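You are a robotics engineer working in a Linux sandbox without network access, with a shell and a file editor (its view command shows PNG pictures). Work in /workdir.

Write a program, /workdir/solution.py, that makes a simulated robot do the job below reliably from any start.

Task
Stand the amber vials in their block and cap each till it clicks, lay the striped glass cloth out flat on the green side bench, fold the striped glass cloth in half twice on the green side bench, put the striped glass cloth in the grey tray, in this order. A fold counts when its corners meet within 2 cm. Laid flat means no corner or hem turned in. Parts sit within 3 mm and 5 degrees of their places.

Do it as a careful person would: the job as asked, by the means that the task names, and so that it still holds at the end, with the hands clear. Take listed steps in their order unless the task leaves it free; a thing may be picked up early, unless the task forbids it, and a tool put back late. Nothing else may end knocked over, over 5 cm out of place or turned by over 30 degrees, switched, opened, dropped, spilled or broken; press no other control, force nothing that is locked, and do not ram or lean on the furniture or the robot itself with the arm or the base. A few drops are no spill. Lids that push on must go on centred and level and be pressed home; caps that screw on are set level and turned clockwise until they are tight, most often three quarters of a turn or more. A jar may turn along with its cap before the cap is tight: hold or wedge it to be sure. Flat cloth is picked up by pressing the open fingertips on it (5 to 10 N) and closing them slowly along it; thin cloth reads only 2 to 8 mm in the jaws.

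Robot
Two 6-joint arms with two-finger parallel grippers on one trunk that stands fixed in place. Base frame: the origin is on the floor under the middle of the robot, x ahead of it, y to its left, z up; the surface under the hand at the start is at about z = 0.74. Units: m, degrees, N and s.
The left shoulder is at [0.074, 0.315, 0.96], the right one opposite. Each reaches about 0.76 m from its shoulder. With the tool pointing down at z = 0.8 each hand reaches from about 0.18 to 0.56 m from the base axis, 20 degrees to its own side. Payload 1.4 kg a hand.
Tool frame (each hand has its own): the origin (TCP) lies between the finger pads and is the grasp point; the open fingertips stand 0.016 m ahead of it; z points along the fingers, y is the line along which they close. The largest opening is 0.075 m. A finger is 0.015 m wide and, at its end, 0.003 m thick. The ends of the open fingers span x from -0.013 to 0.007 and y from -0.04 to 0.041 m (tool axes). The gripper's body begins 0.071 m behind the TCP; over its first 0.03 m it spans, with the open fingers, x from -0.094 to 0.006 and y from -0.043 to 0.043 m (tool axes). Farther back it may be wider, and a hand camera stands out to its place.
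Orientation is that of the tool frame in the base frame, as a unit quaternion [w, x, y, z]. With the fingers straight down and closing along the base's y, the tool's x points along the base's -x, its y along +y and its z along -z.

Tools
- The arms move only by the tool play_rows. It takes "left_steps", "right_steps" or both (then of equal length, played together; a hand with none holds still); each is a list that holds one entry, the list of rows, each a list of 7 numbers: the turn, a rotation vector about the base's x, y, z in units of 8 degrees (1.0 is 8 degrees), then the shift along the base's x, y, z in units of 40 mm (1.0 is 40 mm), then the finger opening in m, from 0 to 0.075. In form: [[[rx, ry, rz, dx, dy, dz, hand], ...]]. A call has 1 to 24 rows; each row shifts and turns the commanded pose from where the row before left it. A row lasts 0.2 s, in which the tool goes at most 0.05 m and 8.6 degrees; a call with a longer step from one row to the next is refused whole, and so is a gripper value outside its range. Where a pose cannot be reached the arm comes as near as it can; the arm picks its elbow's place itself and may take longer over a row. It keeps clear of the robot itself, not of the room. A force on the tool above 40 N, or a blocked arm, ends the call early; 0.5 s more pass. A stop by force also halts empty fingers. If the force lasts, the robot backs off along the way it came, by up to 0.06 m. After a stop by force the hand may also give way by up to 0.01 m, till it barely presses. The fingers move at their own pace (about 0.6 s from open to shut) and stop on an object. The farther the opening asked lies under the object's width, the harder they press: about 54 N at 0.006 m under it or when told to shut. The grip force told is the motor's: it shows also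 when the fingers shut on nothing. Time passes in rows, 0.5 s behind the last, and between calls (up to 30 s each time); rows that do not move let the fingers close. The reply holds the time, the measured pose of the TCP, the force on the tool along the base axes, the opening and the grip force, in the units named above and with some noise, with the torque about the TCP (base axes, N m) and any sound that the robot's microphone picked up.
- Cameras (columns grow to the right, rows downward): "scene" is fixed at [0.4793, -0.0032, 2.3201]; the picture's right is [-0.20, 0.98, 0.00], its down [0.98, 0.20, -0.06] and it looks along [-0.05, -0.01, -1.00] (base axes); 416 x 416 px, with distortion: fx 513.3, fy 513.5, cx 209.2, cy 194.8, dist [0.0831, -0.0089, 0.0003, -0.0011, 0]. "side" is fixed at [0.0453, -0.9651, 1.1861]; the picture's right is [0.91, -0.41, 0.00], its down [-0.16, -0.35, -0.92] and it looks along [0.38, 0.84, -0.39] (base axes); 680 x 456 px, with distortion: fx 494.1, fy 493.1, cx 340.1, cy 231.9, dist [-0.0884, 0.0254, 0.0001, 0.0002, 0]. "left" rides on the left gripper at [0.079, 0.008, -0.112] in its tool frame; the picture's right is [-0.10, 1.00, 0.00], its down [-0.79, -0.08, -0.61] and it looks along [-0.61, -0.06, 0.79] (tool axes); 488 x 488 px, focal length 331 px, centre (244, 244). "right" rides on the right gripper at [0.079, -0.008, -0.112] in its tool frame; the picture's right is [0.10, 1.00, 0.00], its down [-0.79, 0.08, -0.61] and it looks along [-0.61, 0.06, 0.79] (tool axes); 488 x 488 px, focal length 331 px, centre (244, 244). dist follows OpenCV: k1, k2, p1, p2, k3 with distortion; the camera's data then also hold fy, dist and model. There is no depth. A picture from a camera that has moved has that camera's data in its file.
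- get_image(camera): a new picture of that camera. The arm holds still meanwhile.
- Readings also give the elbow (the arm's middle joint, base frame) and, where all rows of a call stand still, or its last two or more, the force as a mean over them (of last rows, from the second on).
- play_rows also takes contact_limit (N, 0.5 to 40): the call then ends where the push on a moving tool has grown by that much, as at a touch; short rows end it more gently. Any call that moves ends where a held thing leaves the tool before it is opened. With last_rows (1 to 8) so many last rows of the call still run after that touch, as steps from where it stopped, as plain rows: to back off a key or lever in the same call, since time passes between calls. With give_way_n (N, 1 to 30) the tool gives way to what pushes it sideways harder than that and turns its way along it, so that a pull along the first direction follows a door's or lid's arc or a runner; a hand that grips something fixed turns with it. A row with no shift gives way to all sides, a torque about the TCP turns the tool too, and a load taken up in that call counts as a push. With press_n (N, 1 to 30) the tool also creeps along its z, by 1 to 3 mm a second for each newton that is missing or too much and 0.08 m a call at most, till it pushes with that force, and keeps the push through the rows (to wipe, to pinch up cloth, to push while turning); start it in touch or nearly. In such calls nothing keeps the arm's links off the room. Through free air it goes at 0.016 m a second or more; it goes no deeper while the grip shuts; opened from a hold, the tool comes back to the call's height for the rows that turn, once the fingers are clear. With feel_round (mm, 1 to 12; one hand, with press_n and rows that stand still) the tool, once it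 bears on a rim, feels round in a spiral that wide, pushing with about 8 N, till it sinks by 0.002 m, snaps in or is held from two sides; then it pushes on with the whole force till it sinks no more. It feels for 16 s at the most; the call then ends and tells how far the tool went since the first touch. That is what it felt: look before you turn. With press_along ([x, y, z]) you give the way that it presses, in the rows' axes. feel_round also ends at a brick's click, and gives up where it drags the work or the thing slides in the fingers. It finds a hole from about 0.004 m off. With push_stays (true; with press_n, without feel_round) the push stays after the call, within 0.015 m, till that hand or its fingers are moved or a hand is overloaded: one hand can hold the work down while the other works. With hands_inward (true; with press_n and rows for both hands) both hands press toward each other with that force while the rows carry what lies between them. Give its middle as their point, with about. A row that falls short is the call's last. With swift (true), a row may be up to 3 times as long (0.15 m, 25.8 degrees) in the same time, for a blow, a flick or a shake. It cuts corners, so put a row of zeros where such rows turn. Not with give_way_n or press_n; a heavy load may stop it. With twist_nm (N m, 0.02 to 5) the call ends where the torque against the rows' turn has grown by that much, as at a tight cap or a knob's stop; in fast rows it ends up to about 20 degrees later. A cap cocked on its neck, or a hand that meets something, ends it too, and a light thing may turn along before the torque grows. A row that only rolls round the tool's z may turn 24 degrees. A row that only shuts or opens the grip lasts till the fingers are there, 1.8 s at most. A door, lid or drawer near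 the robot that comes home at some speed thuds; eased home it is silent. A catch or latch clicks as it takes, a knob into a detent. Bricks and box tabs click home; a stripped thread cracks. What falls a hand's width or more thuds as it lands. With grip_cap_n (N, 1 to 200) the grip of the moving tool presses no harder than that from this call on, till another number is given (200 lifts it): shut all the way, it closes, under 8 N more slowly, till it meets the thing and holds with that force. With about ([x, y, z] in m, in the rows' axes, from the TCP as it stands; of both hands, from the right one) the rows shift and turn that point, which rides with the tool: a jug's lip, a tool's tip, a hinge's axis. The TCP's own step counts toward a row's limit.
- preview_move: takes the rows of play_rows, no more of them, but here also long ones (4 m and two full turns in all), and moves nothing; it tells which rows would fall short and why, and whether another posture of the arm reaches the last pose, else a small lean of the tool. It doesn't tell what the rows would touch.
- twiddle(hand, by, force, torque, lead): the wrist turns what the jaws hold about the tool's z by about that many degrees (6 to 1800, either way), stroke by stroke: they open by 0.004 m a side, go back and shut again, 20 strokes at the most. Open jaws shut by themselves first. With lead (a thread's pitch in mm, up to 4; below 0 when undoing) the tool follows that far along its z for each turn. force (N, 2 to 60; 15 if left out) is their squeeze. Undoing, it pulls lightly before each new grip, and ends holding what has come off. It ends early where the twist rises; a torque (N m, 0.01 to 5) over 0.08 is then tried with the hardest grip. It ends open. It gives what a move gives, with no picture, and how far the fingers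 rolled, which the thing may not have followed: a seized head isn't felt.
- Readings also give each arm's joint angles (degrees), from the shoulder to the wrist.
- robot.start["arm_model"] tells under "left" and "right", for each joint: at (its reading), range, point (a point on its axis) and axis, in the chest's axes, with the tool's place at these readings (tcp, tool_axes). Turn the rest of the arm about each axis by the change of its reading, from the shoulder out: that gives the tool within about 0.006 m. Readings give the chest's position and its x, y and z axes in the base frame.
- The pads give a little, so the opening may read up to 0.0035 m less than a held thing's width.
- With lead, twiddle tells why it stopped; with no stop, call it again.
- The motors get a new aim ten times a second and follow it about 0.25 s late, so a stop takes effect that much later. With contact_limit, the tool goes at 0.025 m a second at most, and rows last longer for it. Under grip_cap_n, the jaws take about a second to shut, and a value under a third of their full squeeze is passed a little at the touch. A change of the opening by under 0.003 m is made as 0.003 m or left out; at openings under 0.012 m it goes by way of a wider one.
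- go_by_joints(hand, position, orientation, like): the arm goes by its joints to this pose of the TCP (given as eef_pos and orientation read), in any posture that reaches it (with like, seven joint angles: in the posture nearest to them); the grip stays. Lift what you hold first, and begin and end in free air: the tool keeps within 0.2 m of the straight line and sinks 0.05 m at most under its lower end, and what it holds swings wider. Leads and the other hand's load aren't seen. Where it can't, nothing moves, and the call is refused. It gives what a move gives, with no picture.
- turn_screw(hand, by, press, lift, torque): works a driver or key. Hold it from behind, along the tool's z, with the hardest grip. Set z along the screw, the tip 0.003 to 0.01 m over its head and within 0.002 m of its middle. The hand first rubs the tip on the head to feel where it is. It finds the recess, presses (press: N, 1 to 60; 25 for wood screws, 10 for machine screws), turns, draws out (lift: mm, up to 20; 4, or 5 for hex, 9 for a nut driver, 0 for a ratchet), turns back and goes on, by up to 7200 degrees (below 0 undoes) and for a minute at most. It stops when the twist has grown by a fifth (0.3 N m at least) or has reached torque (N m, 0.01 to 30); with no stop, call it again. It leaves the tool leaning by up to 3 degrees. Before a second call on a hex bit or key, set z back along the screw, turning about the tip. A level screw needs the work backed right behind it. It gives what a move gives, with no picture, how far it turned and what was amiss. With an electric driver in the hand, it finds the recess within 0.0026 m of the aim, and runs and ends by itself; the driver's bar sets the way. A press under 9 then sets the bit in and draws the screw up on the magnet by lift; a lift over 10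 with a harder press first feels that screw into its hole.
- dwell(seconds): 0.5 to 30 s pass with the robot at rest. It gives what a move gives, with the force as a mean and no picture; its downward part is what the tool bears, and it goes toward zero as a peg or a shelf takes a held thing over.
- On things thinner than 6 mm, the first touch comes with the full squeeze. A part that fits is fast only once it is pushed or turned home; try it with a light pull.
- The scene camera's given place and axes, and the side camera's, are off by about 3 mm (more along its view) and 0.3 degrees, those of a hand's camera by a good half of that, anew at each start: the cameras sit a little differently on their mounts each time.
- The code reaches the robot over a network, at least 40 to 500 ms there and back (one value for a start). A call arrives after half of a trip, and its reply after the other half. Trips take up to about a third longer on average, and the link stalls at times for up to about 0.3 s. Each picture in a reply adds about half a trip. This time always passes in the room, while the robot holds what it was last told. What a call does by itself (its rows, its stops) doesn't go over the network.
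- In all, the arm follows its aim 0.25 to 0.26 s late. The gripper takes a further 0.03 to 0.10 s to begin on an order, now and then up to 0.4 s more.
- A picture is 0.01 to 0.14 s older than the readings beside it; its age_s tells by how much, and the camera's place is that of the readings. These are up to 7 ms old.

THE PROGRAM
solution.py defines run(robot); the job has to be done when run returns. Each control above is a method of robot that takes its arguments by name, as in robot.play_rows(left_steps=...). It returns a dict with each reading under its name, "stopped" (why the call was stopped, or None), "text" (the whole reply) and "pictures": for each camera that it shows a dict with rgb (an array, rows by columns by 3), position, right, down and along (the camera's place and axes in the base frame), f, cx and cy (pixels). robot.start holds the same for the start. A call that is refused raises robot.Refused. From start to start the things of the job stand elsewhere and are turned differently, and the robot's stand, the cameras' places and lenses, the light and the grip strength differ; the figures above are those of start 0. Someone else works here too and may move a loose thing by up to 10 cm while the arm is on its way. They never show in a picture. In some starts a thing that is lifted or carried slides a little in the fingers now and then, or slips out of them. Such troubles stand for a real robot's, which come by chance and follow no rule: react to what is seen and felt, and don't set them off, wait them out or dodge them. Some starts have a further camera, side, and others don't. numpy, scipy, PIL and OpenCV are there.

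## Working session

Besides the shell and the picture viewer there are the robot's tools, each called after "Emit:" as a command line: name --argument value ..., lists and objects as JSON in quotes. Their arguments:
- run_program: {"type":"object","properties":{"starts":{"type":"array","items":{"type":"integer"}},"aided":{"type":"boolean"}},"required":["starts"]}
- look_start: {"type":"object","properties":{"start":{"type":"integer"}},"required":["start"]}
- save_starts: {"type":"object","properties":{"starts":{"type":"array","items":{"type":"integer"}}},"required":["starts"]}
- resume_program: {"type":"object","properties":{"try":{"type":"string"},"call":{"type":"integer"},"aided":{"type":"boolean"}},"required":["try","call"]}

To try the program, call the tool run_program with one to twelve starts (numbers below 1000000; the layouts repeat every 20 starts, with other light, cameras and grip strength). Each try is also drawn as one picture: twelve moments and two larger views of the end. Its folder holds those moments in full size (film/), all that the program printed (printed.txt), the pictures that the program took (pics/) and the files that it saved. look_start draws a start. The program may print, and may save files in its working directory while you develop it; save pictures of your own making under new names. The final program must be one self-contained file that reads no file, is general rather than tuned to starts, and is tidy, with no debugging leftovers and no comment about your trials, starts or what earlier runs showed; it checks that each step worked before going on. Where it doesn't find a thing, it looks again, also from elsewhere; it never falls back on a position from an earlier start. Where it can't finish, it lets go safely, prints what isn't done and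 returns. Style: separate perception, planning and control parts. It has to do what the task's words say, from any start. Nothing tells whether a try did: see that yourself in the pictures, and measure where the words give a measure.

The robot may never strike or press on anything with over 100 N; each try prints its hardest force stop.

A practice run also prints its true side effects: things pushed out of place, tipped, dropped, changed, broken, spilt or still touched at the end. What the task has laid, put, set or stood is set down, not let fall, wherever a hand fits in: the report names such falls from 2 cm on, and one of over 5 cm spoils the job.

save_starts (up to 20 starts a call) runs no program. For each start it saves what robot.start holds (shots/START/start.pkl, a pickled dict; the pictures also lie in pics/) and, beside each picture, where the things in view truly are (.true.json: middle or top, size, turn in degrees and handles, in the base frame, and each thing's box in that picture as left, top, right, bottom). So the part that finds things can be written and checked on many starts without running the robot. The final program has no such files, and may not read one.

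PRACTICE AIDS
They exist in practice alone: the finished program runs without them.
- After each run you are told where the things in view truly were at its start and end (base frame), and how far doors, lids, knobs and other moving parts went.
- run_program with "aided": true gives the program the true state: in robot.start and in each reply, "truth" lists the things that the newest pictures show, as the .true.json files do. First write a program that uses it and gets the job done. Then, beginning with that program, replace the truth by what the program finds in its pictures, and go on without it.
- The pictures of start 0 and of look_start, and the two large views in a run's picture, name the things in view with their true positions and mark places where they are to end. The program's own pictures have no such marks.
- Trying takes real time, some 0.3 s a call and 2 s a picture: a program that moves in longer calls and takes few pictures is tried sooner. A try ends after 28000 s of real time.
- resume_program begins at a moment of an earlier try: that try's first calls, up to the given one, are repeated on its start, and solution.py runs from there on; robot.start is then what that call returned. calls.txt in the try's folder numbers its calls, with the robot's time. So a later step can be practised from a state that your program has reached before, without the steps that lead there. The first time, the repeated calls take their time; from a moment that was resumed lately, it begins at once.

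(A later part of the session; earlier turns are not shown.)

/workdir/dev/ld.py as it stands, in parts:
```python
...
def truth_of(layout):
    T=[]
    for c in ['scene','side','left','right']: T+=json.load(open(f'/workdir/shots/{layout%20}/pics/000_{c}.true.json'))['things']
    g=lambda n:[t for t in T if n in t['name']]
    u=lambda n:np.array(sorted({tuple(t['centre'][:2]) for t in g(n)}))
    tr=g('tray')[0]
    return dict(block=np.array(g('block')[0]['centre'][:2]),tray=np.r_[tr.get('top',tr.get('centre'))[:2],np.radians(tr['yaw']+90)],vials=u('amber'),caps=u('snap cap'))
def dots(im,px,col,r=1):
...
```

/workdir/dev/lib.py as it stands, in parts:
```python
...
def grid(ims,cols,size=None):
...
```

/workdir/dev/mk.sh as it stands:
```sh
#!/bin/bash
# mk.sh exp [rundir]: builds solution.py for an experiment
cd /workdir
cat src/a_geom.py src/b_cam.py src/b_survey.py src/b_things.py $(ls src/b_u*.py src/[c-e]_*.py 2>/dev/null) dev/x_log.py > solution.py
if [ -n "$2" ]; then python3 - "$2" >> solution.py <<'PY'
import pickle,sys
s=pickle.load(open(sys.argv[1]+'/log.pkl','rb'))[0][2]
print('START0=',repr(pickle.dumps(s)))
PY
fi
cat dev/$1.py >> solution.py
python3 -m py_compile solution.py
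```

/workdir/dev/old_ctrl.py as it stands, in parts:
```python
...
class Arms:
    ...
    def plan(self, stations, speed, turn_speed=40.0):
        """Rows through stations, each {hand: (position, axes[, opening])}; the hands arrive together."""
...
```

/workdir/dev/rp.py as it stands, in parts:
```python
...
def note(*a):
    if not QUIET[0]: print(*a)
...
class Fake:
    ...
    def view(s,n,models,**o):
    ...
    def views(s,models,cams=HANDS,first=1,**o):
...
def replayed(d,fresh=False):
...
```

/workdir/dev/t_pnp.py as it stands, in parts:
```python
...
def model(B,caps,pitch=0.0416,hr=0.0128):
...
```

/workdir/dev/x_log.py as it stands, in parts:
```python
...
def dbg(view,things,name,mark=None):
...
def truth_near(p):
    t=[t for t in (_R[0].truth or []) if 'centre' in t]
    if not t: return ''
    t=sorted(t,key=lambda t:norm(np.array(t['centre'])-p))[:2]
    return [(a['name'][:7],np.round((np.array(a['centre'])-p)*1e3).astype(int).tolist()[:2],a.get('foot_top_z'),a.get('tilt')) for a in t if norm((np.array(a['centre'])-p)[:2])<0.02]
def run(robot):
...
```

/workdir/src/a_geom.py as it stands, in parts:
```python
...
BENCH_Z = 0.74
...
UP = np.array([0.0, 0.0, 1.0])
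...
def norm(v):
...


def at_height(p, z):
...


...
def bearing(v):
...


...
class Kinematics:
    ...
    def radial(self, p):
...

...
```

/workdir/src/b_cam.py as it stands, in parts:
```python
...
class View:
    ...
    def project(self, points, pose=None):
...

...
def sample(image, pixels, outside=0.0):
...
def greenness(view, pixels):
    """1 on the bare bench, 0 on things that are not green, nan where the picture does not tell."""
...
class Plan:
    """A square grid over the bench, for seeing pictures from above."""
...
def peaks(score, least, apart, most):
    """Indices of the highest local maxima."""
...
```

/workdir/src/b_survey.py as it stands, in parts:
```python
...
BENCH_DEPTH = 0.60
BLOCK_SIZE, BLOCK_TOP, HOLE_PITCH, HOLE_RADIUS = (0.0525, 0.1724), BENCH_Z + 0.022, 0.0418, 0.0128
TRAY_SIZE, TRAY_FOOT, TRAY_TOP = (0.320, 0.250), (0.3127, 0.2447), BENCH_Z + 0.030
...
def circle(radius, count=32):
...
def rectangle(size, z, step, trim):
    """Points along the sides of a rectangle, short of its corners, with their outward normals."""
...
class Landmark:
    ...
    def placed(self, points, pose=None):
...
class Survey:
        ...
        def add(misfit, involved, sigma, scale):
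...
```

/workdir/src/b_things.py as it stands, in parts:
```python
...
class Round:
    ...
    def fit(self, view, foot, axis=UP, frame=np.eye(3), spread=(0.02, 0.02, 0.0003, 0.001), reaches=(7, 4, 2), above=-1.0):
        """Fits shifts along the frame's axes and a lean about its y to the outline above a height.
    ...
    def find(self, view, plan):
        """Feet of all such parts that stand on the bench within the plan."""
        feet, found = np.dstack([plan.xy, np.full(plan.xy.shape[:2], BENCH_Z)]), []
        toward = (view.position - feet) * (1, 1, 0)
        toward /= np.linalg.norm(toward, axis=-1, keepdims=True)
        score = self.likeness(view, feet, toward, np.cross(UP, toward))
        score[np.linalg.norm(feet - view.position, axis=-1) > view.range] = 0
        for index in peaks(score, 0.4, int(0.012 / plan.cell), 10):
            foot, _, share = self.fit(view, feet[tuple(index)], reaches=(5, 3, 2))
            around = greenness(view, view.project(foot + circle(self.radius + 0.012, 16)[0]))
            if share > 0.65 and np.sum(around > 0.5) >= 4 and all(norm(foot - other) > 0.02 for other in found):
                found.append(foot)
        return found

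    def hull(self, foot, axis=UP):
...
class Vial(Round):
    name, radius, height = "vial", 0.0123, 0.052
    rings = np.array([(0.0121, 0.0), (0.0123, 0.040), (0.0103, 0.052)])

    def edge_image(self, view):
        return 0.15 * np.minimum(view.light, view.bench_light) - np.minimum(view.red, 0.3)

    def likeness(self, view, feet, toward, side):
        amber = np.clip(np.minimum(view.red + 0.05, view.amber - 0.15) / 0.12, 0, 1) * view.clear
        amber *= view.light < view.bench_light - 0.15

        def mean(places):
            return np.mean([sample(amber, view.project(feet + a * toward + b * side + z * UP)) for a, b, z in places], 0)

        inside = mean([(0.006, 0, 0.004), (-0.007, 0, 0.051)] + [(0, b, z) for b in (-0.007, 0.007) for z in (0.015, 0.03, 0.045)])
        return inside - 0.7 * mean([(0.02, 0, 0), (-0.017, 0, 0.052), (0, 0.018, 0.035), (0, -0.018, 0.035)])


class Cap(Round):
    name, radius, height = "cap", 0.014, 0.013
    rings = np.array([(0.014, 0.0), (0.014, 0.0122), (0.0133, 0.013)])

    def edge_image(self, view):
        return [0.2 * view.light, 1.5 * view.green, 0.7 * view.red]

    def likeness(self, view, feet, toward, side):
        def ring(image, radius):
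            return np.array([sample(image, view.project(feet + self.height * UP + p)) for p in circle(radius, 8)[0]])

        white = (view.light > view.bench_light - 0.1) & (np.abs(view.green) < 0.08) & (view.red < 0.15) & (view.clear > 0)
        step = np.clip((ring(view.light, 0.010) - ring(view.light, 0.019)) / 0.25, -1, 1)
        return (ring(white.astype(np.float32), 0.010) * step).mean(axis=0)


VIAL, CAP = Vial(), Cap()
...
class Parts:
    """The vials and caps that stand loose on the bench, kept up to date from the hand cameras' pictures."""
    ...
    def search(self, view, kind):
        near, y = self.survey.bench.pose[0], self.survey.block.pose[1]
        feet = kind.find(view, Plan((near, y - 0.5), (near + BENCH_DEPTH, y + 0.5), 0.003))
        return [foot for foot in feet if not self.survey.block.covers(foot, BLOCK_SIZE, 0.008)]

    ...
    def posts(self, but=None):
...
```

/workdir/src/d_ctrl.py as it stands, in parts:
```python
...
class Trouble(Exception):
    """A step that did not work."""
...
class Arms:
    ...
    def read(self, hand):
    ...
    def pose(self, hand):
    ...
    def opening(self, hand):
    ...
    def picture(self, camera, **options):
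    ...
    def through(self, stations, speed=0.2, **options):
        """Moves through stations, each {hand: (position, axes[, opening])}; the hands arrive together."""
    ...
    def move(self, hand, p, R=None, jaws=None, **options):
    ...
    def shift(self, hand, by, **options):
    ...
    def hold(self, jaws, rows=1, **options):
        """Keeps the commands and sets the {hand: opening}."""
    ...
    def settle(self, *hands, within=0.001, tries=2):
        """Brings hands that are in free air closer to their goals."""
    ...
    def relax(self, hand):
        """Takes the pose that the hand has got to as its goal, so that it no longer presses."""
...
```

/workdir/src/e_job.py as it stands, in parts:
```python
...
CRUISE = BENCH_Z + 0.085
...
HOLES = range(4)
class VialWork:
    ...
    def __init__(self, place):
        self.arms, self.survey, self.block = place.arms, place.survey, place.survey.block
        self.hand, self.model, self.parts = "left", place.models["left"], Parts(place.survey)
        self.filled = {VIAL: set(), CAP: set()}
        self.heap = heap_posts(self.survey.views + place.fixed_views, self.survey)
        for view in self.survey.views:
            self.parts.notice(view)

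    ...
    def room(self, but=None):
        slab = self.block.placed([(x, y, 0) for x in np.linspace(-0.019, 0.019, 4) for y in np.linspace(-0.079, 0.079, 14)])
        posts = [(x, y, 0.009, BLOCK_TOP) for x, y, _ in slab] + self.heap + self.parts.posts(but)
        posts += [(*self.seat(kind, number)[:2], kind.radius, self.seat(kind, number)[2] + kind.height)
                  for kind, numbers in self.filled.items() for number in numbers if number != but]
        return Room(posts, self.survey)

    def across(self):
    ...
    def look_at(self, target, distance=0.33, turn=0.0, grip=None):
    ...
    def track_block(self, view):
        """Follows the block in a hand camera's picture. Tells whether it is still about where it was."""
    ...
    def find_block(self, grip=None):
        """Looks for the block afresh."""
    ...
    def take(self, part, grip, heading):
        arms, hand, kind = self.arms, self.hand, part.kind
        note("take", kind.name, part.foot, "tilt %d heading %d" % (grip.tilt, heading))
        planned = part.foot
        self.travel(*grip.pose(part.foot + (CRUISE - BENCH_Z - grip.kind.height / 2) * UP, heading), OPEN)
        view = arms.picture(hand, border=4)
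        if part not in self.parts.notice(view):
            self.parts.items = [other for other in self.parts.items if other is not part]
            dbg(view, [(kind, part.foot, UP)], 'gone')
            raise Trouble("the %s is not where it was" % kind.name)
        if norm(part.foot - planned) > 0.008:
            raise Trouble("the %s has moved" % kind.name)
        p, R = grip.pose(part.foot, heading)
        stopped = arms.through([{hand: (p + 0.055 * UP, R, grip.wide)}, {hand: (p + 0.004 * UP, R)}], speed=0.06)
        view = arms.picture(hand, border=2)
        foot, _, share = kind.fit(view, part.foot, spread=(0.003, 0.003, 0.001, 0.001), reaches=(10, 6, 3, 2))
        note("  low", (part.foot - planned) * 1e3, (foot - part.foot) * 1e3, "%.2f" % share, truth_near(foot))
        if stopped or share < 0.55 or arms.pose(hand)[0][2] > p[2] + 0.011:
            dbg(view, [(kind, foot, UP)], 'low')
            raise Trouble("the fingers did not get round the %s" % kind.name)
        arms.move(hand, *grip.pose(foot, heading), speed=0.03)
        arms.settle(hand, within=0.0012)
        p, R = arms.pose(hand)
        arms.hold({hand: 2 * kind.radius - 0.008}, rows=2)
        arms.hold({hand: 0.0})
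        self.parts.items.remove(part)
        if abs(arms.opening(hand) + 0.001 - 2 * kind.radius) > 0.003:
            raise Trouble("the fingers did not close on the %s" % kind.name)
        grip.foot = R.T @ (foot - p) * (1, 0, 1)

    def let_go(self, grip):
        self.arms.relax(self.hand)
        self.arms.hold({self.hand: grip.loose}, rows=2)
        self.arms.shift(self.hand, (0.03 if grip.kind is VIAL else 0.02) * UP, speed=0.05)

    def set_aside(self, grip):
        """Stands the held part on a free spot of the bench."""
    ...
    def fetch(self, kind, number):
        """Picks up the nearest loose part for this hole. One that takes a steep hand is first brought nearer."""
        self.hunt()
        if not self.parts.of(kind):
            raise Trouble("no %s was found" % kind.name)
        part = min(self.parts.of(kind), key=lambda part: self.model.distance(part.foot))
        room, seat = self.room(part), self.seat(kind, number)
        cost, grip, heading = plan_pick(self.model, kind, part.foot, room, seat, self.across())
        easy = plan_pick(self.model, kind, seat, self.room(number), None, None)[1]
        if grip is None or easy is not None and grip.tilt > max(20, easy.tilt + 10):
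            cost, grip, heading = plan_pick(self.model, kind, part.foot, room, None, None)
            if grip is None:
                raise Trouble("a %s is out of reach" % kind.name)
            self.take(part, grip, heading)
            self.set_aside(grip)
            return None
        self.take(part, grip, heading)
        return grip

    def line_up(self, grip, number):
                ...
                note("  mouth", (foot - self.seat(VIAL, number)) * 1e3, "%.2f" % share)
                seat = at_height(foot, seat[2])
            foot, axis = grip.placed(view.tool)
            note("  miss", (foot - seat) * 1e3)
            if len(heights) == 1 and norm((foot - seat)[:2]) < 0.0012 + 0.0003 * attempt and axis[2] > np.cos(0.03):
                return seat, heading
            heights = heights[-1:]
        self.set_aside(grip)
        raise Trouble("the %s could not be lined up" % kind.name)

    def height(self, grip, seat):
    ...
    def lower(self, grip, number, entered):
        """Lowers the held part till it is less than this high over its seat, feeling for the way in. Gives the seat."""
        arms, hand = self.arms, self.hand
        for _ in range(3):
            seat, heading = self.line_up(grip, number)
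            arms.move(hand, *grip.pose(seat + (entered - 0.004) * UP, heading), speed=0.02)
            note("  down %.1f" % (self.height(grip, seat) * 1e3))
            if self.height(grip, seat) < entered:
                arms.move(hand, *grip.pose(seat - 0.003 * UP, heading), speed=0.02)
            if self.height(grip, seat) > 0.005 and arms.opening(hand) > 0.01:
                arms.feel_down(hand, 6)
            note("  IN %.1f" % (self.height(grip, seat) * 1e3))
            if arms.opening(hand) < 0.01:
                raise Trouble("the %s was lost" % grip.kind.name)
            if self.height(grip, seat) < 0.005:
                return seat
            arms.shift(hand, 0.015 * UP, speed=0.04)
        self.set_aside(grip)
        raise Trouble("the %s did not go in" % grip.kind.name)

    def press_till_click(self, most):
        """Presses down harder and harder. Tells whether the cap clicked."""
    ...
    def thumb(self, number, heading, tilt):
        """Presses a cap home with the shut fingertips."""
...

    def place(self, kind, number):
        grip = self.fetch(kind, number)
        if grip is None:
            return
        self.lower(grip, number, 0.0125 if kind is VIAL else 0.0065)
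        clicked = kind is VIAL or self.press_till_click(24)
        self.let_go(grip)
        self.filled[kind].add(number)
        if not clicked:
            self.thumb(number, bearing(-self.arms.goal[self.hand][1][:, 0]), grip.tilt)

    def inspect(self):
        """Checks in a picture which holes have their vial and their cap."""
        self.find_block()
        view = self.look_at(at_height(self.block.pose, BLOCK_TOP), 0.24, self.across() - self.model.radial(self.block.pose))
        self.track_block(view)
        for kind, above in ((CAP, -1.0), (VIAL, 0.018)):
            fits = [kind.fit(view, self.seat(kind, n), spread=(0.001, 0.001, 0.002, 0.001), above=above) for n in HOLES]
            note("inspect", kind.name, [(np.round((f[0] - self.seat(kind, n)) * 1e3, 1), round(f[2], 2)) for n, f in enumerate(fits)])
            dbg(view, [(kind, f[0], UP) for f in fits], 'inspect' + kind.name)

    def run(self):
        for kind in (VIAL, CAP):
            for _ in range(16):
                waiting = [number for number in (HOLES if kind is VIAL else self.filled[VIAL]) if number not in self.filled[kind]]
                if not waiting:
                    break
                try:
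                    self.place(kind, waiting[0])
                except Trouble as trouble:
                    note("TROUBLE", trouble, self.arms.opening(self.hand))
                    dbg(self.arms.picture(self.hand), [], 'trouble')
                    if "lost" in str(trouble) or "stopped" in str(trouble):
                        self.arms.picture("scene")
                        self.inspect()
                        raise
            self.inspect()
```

View /workdir/dev/m0.png

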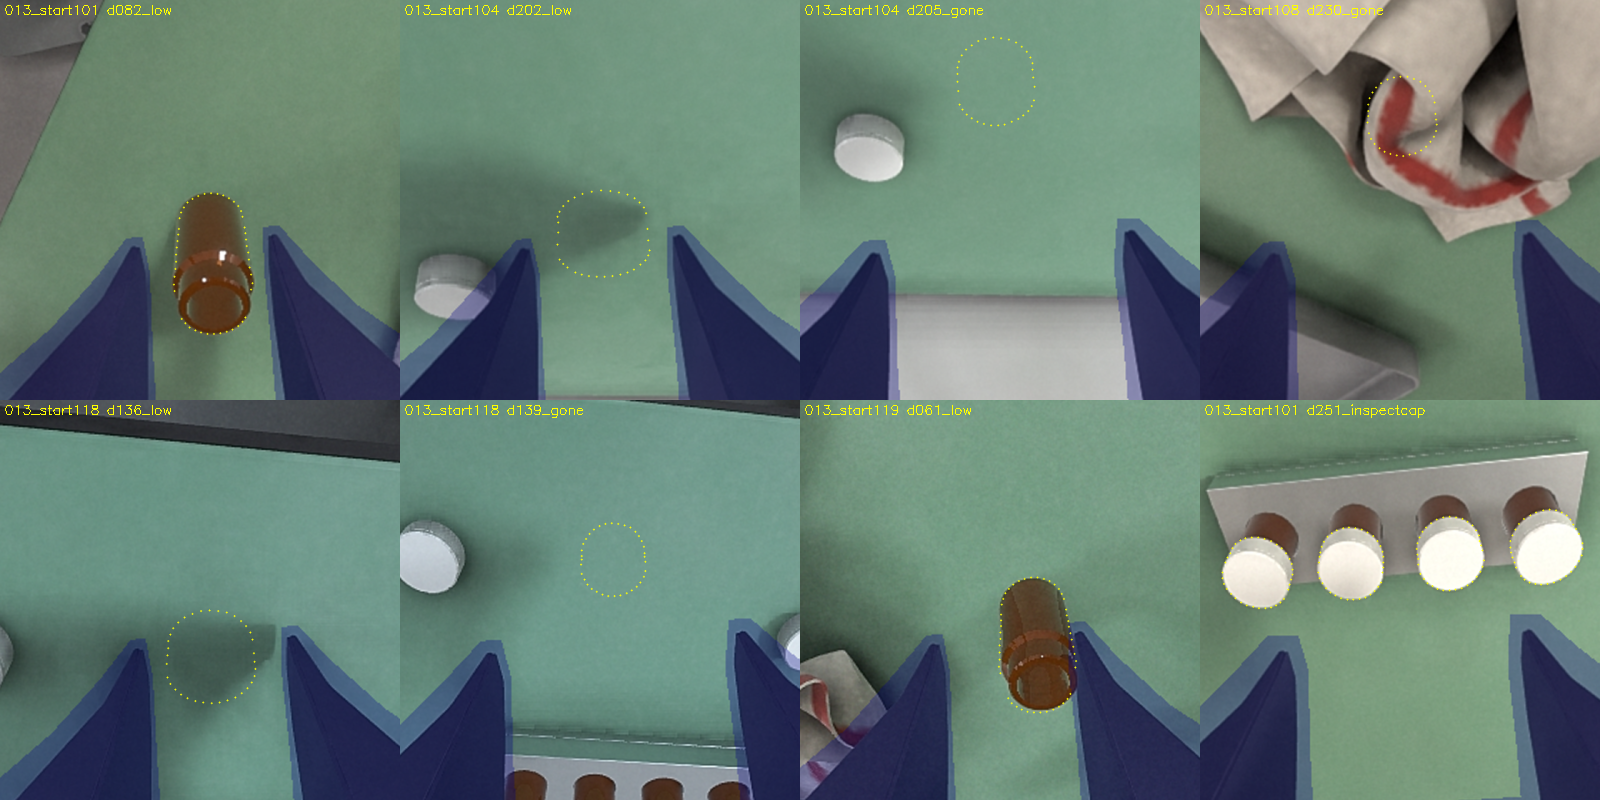

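```bash
cd /workdir && python3 - <<'E'
import re
def sub(f,a,b):
    s=open(f).read(); assert s.count(a)==1,(f,a,s.count(a)); open(f,'w').write(s.replace(a,b))
sub('src/b_things.py','''        for index in peaks(score, 0.4, int(0.012 / plan.cell), 10):
            foot, _, share = self.fit(view, feet[tuple(index)], reaches=(5, 3, 2))
            around = greenness(view, view.project(foot + circle(self.radius + 0.012, 16)[0]))
            if share > 0.65 and np.sum(around > 0.5) >= 4 and all(norm(foot - other) > 0.02 for other in found):
                found.append(foot)
''','''        for index in map(tuple, peaks(0.5 * (score + ndimage.gaussian_filter(score, 1.5)), 0.33, int(0.012 / plan.cell), 10)):
            close = norm(feet[index] - view.position) < 0.25
            foot, _, share = self.fit(view, feet[index], spread=(0.02, 0.02, 0.002 if close else 0.0005, 0.001),
                                      reaches=(9, 5, 3, 2) if close else (5, 3, 2))
            around = greenness(view, view.project(foot + circle(self.radius + 0.012, 16)[0]))
            if share > self.least_share and np.sum(around > 0.5) >= 4 and all(norm(foot - other) > 0.02 for other in found):
                found.append(foot)
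''')
sub('src/b_things.py','name, radius, height = "vial", 0.0123, 0.052','name, radius, height, least_share = "vial", 0.0123, 0.052, 0.55')
sub('src/b_things.py','name, radius, height = "cap", 0.014, 0.013','name, radius, height, least_share = "cap", 0.014, 0.013, 0.68')
E
cat > dev/t_f.py <<'E'
exec(open('/workdir/dev/rp.py').read())
import collections
for d in sys.argv[1:]:
    W,R=replayed('runs/013_start'+d); P=Parts(W.survey); st=collections.Counter(); bad=[]
    for n,v in R.views(W.models,cams=['left'],border=4):
        if v.opening<0.07 or (n>130 and n%3): continue
        for K,name in ((VIAL,'amber'),(CAP,'snap cap')):
            T=[at_height(t['centre'],.74) for t in R.truths[n] if name in t['name'] and abs(t['foot_top_z'][0]-.74)<.002 and t.get('tilt',0)<5]
            F=P.search(v,K)
            for f in F:
                ok=any(norm(f-t)<0.012 for t in T); st[K.name+(' hit' if ok else ' false')]+=1
                if not ok: bad.append(('F',K.name,n,np.round(f[:2],2).tolist()))
            for t in T:
                vis=sample(v.clear,v.project(K.hull(t))).min()>.99 and norm(t-v.position)<.55
                if vis and not any(norm(f-t)<0.012 for f in F): st[K.name+' miss']+=1; bad.append(('M',K.name,n,round(norm(t-v.position),2)))
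    print(d,dict(st),bad[:14])
E
(python3 dev/t_f.py 100 109 111 101 & python3 dev/t_f.py 113 110 108 119; wait)
```

```text
100 {'vial hit': 45, 'cap hit': 28} []
109 {'vial hit': 19, 'vial miss': 12, 'cap hit': 53, 'cap false': 4} [('M', 'vial', 2, 0.44), ('M', 'vial', 7, 0.5), ('M', 'vial', 13, 0.36), ('M', 'vial', 19, 0.4), ('M', 'vial', 19, 0.31), ('M', 'vial', 25, 0.43), ('M', 'vial', 125, 0.36), ('F', 'cap', 129, [0.4, -0.11]), ('M', 'vial', 141, 0.36), ('M', 'vial', 153, 0.33), ('F', 'cap', 195, [0.4, -0.11]), ('M', 'vial', 219, 0.33), ('F', 'cap', 243, [0.4, -0.11]), ('F', 'cap', 261, [0.47, -0.18])]
111 {'vial hit': 42, 'cap hit': 24, 'cap false': 1} [('F', 'cap', 10, [0.55, -0.13])]
101 {'vial hit': 21, 'cap hit': 11} []
113 {'cap hit': 34, 'vial hit': 30} []
110 {'vial hit': 37, 'cap hit': 51, 'vial miss': 7} [('M', 'vial', 87, 0.23), ('M', 'vial', 88, 0.23), ('M', 'vial', 132, 0.27), ('M', 'vial', 225, 0.26), ('M', 'vial', 225, 0.28), ('M', 'vial', 291, 0.38), ('M', 'vial', 291, 0.39)]
108 {'vial hit': 18, 'cap hit': 25} []
119 {'vial hit': 22, 'cap hit': 15} []
```

```bash
cd /workdir && cat > dev/t_g2.py <<'E'
exec(open('/workdir/dev/rp.py').read())
ims=[]
for d,ns in [('109',[2,13,19,125,141,153]),('110',[87,88,225])]:
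    W,R=replayed('runs/013_start'+d); P=Parts(W.survey)
    for n in ns:
        v=R.view(n,W.models,border=4); F=P.search(v,VIAL)
        for t in [t for t in R.truths[n] if 'amber' in t['name'] and t.get('tilt',0)<5 and abs(t['foot_top_z'][0]-.74)<.002]:
            f=at_height(t['centre'],.74)
            if sample(v.clear,v.project(VIAL.hull(f))).min()<.99 or norm(f-v.position)>.55 or any(norm(f-g)<.012 for g in F): continue
            plan=Plan(f[:2]-.03,f[:2]+.03,.003); feet=np.dstack([plan.xy,np.full(plan.xy.shape[:2],BENCH_Z)])
            tw=(v.position-feet)*(1,1,0); tw/=np.linalg.norm(tw,axis=-1,keepdims=True)
            sc=VIAL.likeness(v,feet,tw,np.cross(UP,tw)); sc=.5*(sc+ndimage.gaussian_filter(sc,1.5)); i=np.unravel_index(sc.argmax(),sc.shape)
            foot,_,share=VIAL.fit(v,feet[i],reaches=(5,3,2),spread=(0.02,0.02,0.0005,0.001))
            px=v.project(f+np.array([[0,0,z] for z in (.01,.02,.03,.04)]))
            print(d,n,'score %.2f'%sc.max(),(feet[i]-f)[:2]*1e3,'share %.2f'%(share),'around',np.round(greenness(v,v.project(foot+circle(.024,8)[0])),1),'bg %.2f'%v.bench_green,'red',sample(v.red,px),'amber',sample(v.amber,px))
            u,w=np.clip(px[1].astype(int),50,438); ims.append(v.rgb[w-50:w+50,u-50:u+50,::-1])
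cv2.imwrite('dev/m0.png',grid(ims,6,200))
E
python3 dev/t_g2.py
```

```text
109 2 score 0.84 [0. 0.] share 0.50 around [0.2 1.  1.  0.9 0.9 0.9 1.  1. ] bg 0.23 red [0.382 0.388 0.429 0.427] amber [0.454 0.485 0.554 0.405]
109 13 score 0.83 [-6. -3.] share 0.29 around [0.9 0.  0.9 1.  1.  0.9 0.9 0.9] bg 0.23 red [0.414 0.384 0.464 0.429] amber [0.467 0.495 0.557 0.457]
109 19 score 0.88 [-3. -3.] share 0.19 around [0.3 0.4 0.9 1.  0.9 1.  1.  1. ] bg 0.23 red [0.427 0.434 0.448 0.429] amber [0.525 0.591 0.558 0.537]
109 19 score 0.87 [-3. -3.] share 0.31 around [0.3 0.3 1.  0.9 0.9 0.9 0.9 1. ] bg 0.23 red [0.413 0.419 0.493 0.427] amber [0.547 0.542 0.523 0.526]
109 125 score 0.86 [0. 0.] share 0.38 around [0.7 0.9 1.  1.  0.9 1.  0.9 0.3] bg 0.23 red [0.404 0.413 0.526 0.452] amber [0.517 0.539 0.742 0.505]
109 141 score 0.87 [0. 0.] share 0.46 around [0.7 0.9 0.9 1.  1.  0.9 0.9 0.1] bg 0.23 red [0.415 0.418 0.499 0.438] amber [0.539 0.513 0.641 0.553]
109 153 score 0.86 [3. 0.] share 0.35 around [0.5 0.9 1.  1.  0.9 1.  0.9 0.3] bg 0.23 red [0.42  0.418 0.52  0.464] amber [0.561 0.544 0.571 0.566]
110 87 score 0.83 [-3. -0.] share 0.69 around [1.  1.  1.  1.  1.  1.  0.9 0.3] bg 0.23 red [0.388 0.386 0.525 0.409] amber [0.419 0.386 0.775 0.554]
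110 88 score 0.82 [-3. -0.] share 0.69 around [1.  1.  1.  1.  1.  1.  1.  0.2] bg 0.23 red [0.38  0.38  0.527 0.393] amber [0.399 0.416 0.783 0.552]
110 225 score 0.72 [ 15. -12.] share 0.56 around [1.  0.9 1.  0.  0.6 0.8 0.  0. ] bg 0.23 red [0.417 0.405 0.448 0.362] amber [0.521 0.545 0.598 0.306]
110 225 score 0.71 [-3.  0.] share 0.56 around [1.  0.9 1.  0.  0.6 0.8 0.  0. ] bg 0.23 red [0.203 0.275 0.296 0.443] amber [0.303 0.296 0.258 0.488]
```

View /workdir/dev/m0.png

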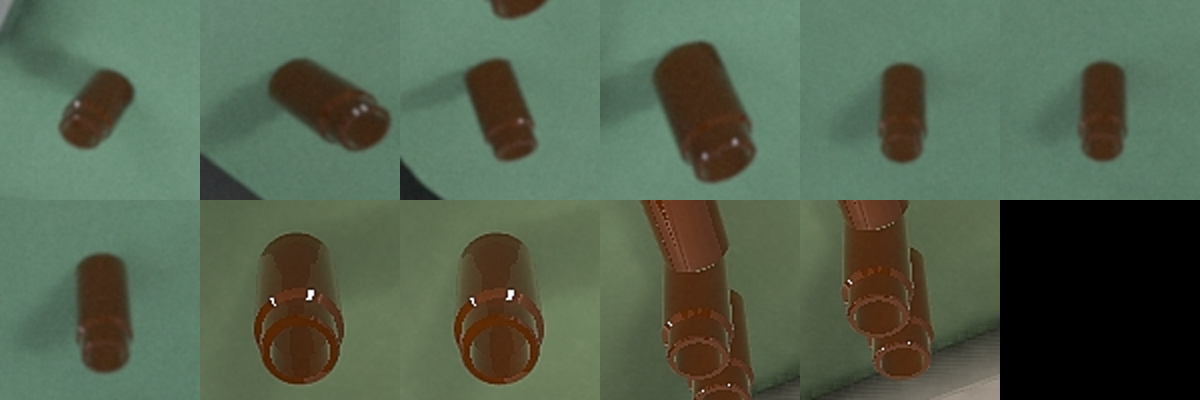

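```bash
cd /workdir && python3 - <<'E'
def sub(f,a,b):
    s=open(f).read(); assert s.count(a)==1,(f,a,s.count(a)); open(f,'w').write(s.replace(a,b))
sub('src/b_things.py','''        for index in map(tuple, peaks(0.5 * (score + ndimage.gaussian_filter(score, 1.5)), 0.33, int(0.012 / plan.cell), 10)):
''','''        score = 0.5 * (score + ndimage.gaussian_filter(score, 1.5))
        for index in map(tuple, peaks(score, 0.33, int(0.012 / plan.cell), 10)):
''')
sub('src/b_things.py','''reaches=(9, 5, 3, 2) if close else (5, 3, 2))''','''reaches=(6, 4, 3, 2))''')
sub('src/b_things.py','''            if share > self.least_share and np.sum(around > 0.5) >= 4 and all(norm(foot - other) > 0.02 for other in found):
''','''            clear = max(share, score[index] - 0.18) > self.least_share and np.sum(around > 0.5) >= 4
            if clear and all(norm(foot - other) > 0.02 for other in found):
''')
E
(python3 dev/t_f.py 100 109 111 101 & python3 dev/t_f.py 113 110 108 119; wait)
```

```text
100 {'vial hit': 46, 'cap hit': 28} []
109 {'vial hit': 32, 'cap hit': 53, 'cap false': 4} [('F', 'cap', 129, [0.4, -0.11]), ('F', 'cap', 243, [0.4, -0.11]), ('F', 'cap', 321, [0.47, -0.18]), ('F', 'cap', 321, [0.4, -0.11])]
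111 {'vial hit': 42, 'cap hit': 24, 'cap false': 1} [('F', 'cap', 10, [0.55, -0.13])]
101 {'vial hit': 22, 'cap hit': 11} []
113 {'cap hit': 34, 'vial hit': 32} []
110 {'vial hit': 39, 'cap hit': 51, 'vial miss': 7} [('M', 'vial', 87, 0.23), ('M', 'vial', 88, 0.23), ('M', 'vial', 132, 0.27), ('M', 'vial', 225, 0.26), ('M', 'vial', 225, 0.28), ('M', 'vial', 291, 0.38), ('M', 'vial', 291, 0.39)]
108 {'vial hit': 19, 'cap hit': 26} []
119 {'vial hit': 23, 'cap hit': 16} []
```

```bash
cd /workdir && python3 - <<'E'
def sub(f,a,b):
    s=open(f).read(); assert s.count(a)==1,(f,a,s.count(a)); open(f,'w').write(s.replace(a,b))
sub('src/b_things.py','''        near, y = self.survey.bench.pose[0], self.survey.block.pose[1]
        feet = kind.find(view, Plan((near, y - 0.5), (near + BENCH_DEPTH, y + 0.5), 0.003))
''','''        near, (low, high) = self.survey.bench.pose[0], self.survey.ends
        feet = kind.find(view, Plan((near, max(low, -0.4)), (near + BENCH_DEPTH, high + 0.05), 0.003))
''')
f='src/e_job.py'
sub(f,'''        self.filled = {VIAL: set(), CAP: set()}
''','''        self.filled, self.unclicked, self.held = {VIAL: set(), CAP: set()}, set(), None
''')
sub(f,'''        posts = [(x, y, 0.009, BLOCK_TOP) for x, y, _ in slab] + self.heap + self.parts.posts(but)
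''','''        posts = [(x, y, 0.009, BLOCK_TOP) for x, y, _ in slab] + self.heap + self.parts.posts(but)
        posts += [(x, y, 0.008, TRAY_TOP) for x, y, _ in self.survey.tray.placed(rectangle(TRAY_SIZE, 0, 0.02, 0)[0])]
''')
sub(f,'''        stopped = arms.through([{hand: (p + 0.055 * UP, R, grip.wide)}, {hand: (p + 0.004 * UP, R)}], speed=0.06)
        view = arms.picture(hand, border=2)
        foot, _, share = kind.fit(view, part.foot, spread=(0.003, 0.003, 0.001, 0.001), reaches=(10, 6, 3, 2))
''','''        arms.move(hand, p + (0.04 if kind is VIAL else 0.025) * UP, R, grip.wide, speed=0.1)
        arms.settle(hand, within=0.002)
        stopped = arms.move(hand, p + 0.004 * UP, speed=0.05)
        view = arms.picture(hand, border=2)
        foot, _, share = kind.fit(view, part.foot, spread=(0.003, 0.003, 0.0015, 0.001), reaches=(10, 6, 3, 2))
''')
sub(f,"if stopped or share < 0.55 or arms.pose","if stopped or share < 0.4 or arms.pose")
sub(f,'''        grip.foot = R.T @ (foot - p) * (1, 0, 1)
''','''        grip.foot, self.held = R.T @ (foot - p) * (1, 0, 1), grip
''')
sub(f,'''        self.arms.hold({self.hand: grip.loose}, rows=2)
        self.arms.shift(''','''        self.arms.hold({self.hand: grip.loose}, rows=2)
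        self.held = None
        self.arms.shift(''')
sub(f,'''        self.set_aside(grip)
        raise Trouble("the %s could not be lined up" % kind.name)
''','''        raise Trouble("the %s could not be lined up" % kind.name)
''')
sub(f,'''            if self.height(grip, seat) < 0.005:
                return seat
            arms.shift(hand, 0.015 * UP, speed=0.04)
        self.set_aside(grip)
        raise Trouble("the %s did not go in" % grip.kind.name)
''','''            height = self.height(grip, seat)
            if height < 0.005 or grip.kind is VIAL and height < 0.012 and self.slide_in(grip, seat):
                return seat
            arms.shift(hand, 0.015 * UP, speed=0.04)
        raise Trouble("the %s did not go in" % grip.kind.name)

    def slide_in(self, grip, seat):
        """Loosens the grip on a vial that sticks in the mouth of its hole. Tells whether it then went home."""
        self.arms.relax(self.hand)
        self.arms.hold({self.hand: grip.loose}, rows=4)
        view = self.arms.picture(self.hand, border=2)
        foot, _, share = VIAL.fit(view, seat, spread=(0.0015, 0.0015, 0.002, 0.001), above=0.018)
        note("  slide", (foot - seat) * 1e3, share)
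        dbg(view, [(VIAL, foot, UP)], 'slide')
        if share > 0.5 and foot[2] < seat[2] + 0.004:
            return True
        self.arms.hold({self.hand: 0.0})
        return False
''')
s=open(f).read(); i=s.index('    def place(self, kind, number):')
s=s[:i]+'''    def place(self, kind, number):
        grip = self.fetch(kind, number)
        if grip is None:
            return
        self.lower(grip, number, 0.0125 if kind is VIAL else 0.0065)
        clicked = kind is VIAL or self.press_till_click(24)
        self.let_go(grip)
        self.filled[kind].add(number)
        if not clicked and not self.thumb(number, bearing(-self.arms.goal[self.hand][1][:, 0]), grip.tilt):
            self.unclicked.add(number)

    def recover(self):
        """After a step that did not work: stands what is held on the bench, and lifts the hand."""
        arms, hand = self.arms, self.hand
        if self.held is not None and arms.opening(hand) > 0.01:
            self.set_aside(self.held)
        self.held = None
        arms.hold({hand: max(arms.jaws[hand], 0.04)}, rows=2)
        p, R = arms.pose(hand)
        arms.move(hand, at_height(p, max(p[2], CRUISE + 0.02)), R, speed=0.08)

    def inspect(self, kind):
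        """Checks in pictures that the holes have this part; those that have not count as empty again."""
        missing = set(self.filled[kind])
        for turn in (0, 35, -35):
            self.find_block()
            centre = at_height(self.block.pose, BLOCK_TOP)
            view = self.look_at(centre, 0.24, self.across() - self.model.radial(centre) + turn)
            self.track_block(view)
            for number in sorted(missing):
                seat = self.seat(kind, number)
                foot, _, share = kind.fit(view, seat, spread=(0.001, 0.001, 0.002, 0.001), above=0.018 if kind is VIAL else -1.0)
                note("inspect", kind.name, number, (foot - seat) * 1e3, "%.2f" % share)
                if share > 0.5 and norm(foot - seat) < 0.0035:
                    missing.remove(number)
            if not missing:
                break
        self.filled[kind] -= missing

    def waiting(self, kind):
        return sorted((set(HOLES) if kind is VIAL else self.filled[VIAL]) - self.filled[kind])

    def run(self):
        for kind in (VIAL, CAP):
            for _ in range(18):
                if not self.waiting(kind):
                    break
                try:
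                    self.place(kind, self.waiting(kind)[0])
                    if not self.waiting(kind):
                        self.inspect(kind)
                except Trouble as trouble:
                    note("TROUBLE", trouble, self.arms.opening(self.hand))
                    dbg(self.arms.picture(self.hand), [], 'trouble')
                    self.recover()
'''
open(f,'w').write(s)
E
bash dev/mk.sh e7 && echo ok; cat dev/e4.py | head -150
```

```text
ok

def run(robot):
    import os
    note('keys',sorted(robot.start.keys()), os.getcwd(), os.path.exists('/workdir/runs'))
    if 'arm_model' not in robot.start or 'left' not in robot.start['pictures']:
        s0=pickle.loads(START0)
        for k,v in s0.items():
            if k not in robot.start: robot.start[k]=v
        S0=s0
    else: S0=robot.start
    R=Log(robot)
    try: go(R,S0)
    finally: R.save()
def go(R,S0):
    cur=R.start; R.start=S0
    A=Arms(R); A.reading=cur; A.told={h:A.read(h) for h in HANDS}; A.jaws={h:A.opening(h) for h in HANDS}
    def corners():
        R.get_image(camera='scene'); c=R.thing('cloth'); return np.array(c[0]['own_corners'])
    def st(tag):
        c=R.thing('cloth') if R.truth else None
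        note(tag,'#',R.n,'t',A.reading['t'],*[(A.pose(h)[0].round(3).tolist(),A.opening(h),A.force(h).tolist()) for h in HANDS],'\n     ',c and (c[0]['own_corners'],c[0]['lies_open']))
    def tilt_for(h,p,hd=None,lo=0):
        hd=A.model[h].radial(p) if hd is None else hd
        for t in range(lo,110,2):
            if A.model[h].margin(p,tool_axes(hd,t))>3: return tool_axes(hd,t)
        raise Trouble('reach %s %s'%(h,p))
    def pinch(P,hd=None,w=0.04,depth=0.015):
        H=hd if isinstance(hd,dict) else {h:hd for h in P}
        Rm={h:tilt_for(h,at_height(p,0.79),H[h],lo=4) for h,p in P.items()}
        A.through([{h:(at_height(p,0.86),tilt_for(h,at_height(p,0.86),H[h],lo=4),w) for h,p in P.items()},{h:(at_height(p,0.775)-0.016*Rm[h][:,2]*vec(1,1,0),Rm[h]) for h,p in P.items()}])
        A.settle({h:(at_height(p,0.775)-0.016*Rm[h][:,2]*vec(1,1,0),Rm[h]) for h,p in P.items()},0.002,2)
        T={h:at_height(p,0.74)-0.016*Rm[h][:,2]-vec(0,0,depth) for h,p in P.items()}
        A.through([{h:(T[h],Rm[h]) for h in P}],speed=0.06); st('down')
        for h in P: R.get_image(camera=h)
        A.play({h:[(T[h],Rm[h],g) for g in np.linspace(w*0.8,0,5)] for h in P}); 
        A.through([{h:(at_height(p,0.80),tilt_for(h,at_height(p,0.81),H[h],lo=4)) for h,p in P.items()}]); st('pinched')
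        for h in P: R.get_image(camera=h)
    near=0.252; yc=0.01
    def both(x,z,w,t=None,hd=None):
        S={}
        for h,s in (('left',1),('right',-1)):
            p=vec(x,yc+s*w/2,z); S[h]=(p,tilt_for(h,p,hd,lo=t or 0))
        return S
    def release():
        A.play({h:[(*A.aim(h),g) for g in (0.01,0.02,0.03,0.04)] for h in HANDS})
        A.through([{h:(A.aim(h)[0]+vec(0,0,0.06),A.aim(h)[1]) for h in HANDS},both(0.25,0.98,0.7,10)]); corners(); st('free')
    def spread_lay(w0,wmax):
        A.through([both(0.5,1.0,w0,45),both(0.55,1.13,w0,70)]); st('up')
        for w in np.arange(w0+0.02,wmax,0.02):
            A.through([both(0.55,1.13,w,70)])
            sep=A.pose('left')[0][1]-A.pose('right')[0][1]
            note('w %.3f %.3f'%(w,sep),A.force('left'),A.force('right'))
            if sep<w-0.02: break
        w=sep-0.005
        R.get_image(camera='side')
        A.through([both(0.68,1.10,w,70)]); corners(); st('far')
        A.through([both(0.55,0.93,w,40),both(0.40,0.80,w,10),both(near+0.05,0.757,w,4)],speed=0.15); corners(); st('laid')
        release()
    def inward(c,i,d=0.03):
        return c[i]+d*unit(at_height(c[(i+1)%4]-c[i],0))+d*unit(at_height(c[(i-1)%4]-c[i],0))
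    c=corners()
    pinch({'left':inward(c,3,0.022),'right':inward(c,0,0.022)})
    spread_lay(0.34,0.48)
    for h in HANDS:
        p=A.aim(h)[0]; A.move(h,at_height(p,1.0),tilt_for(h,at_height(p,1.0),bearing(vec(0.45,yc,0)-p))); R.get_image(camera=h)
```

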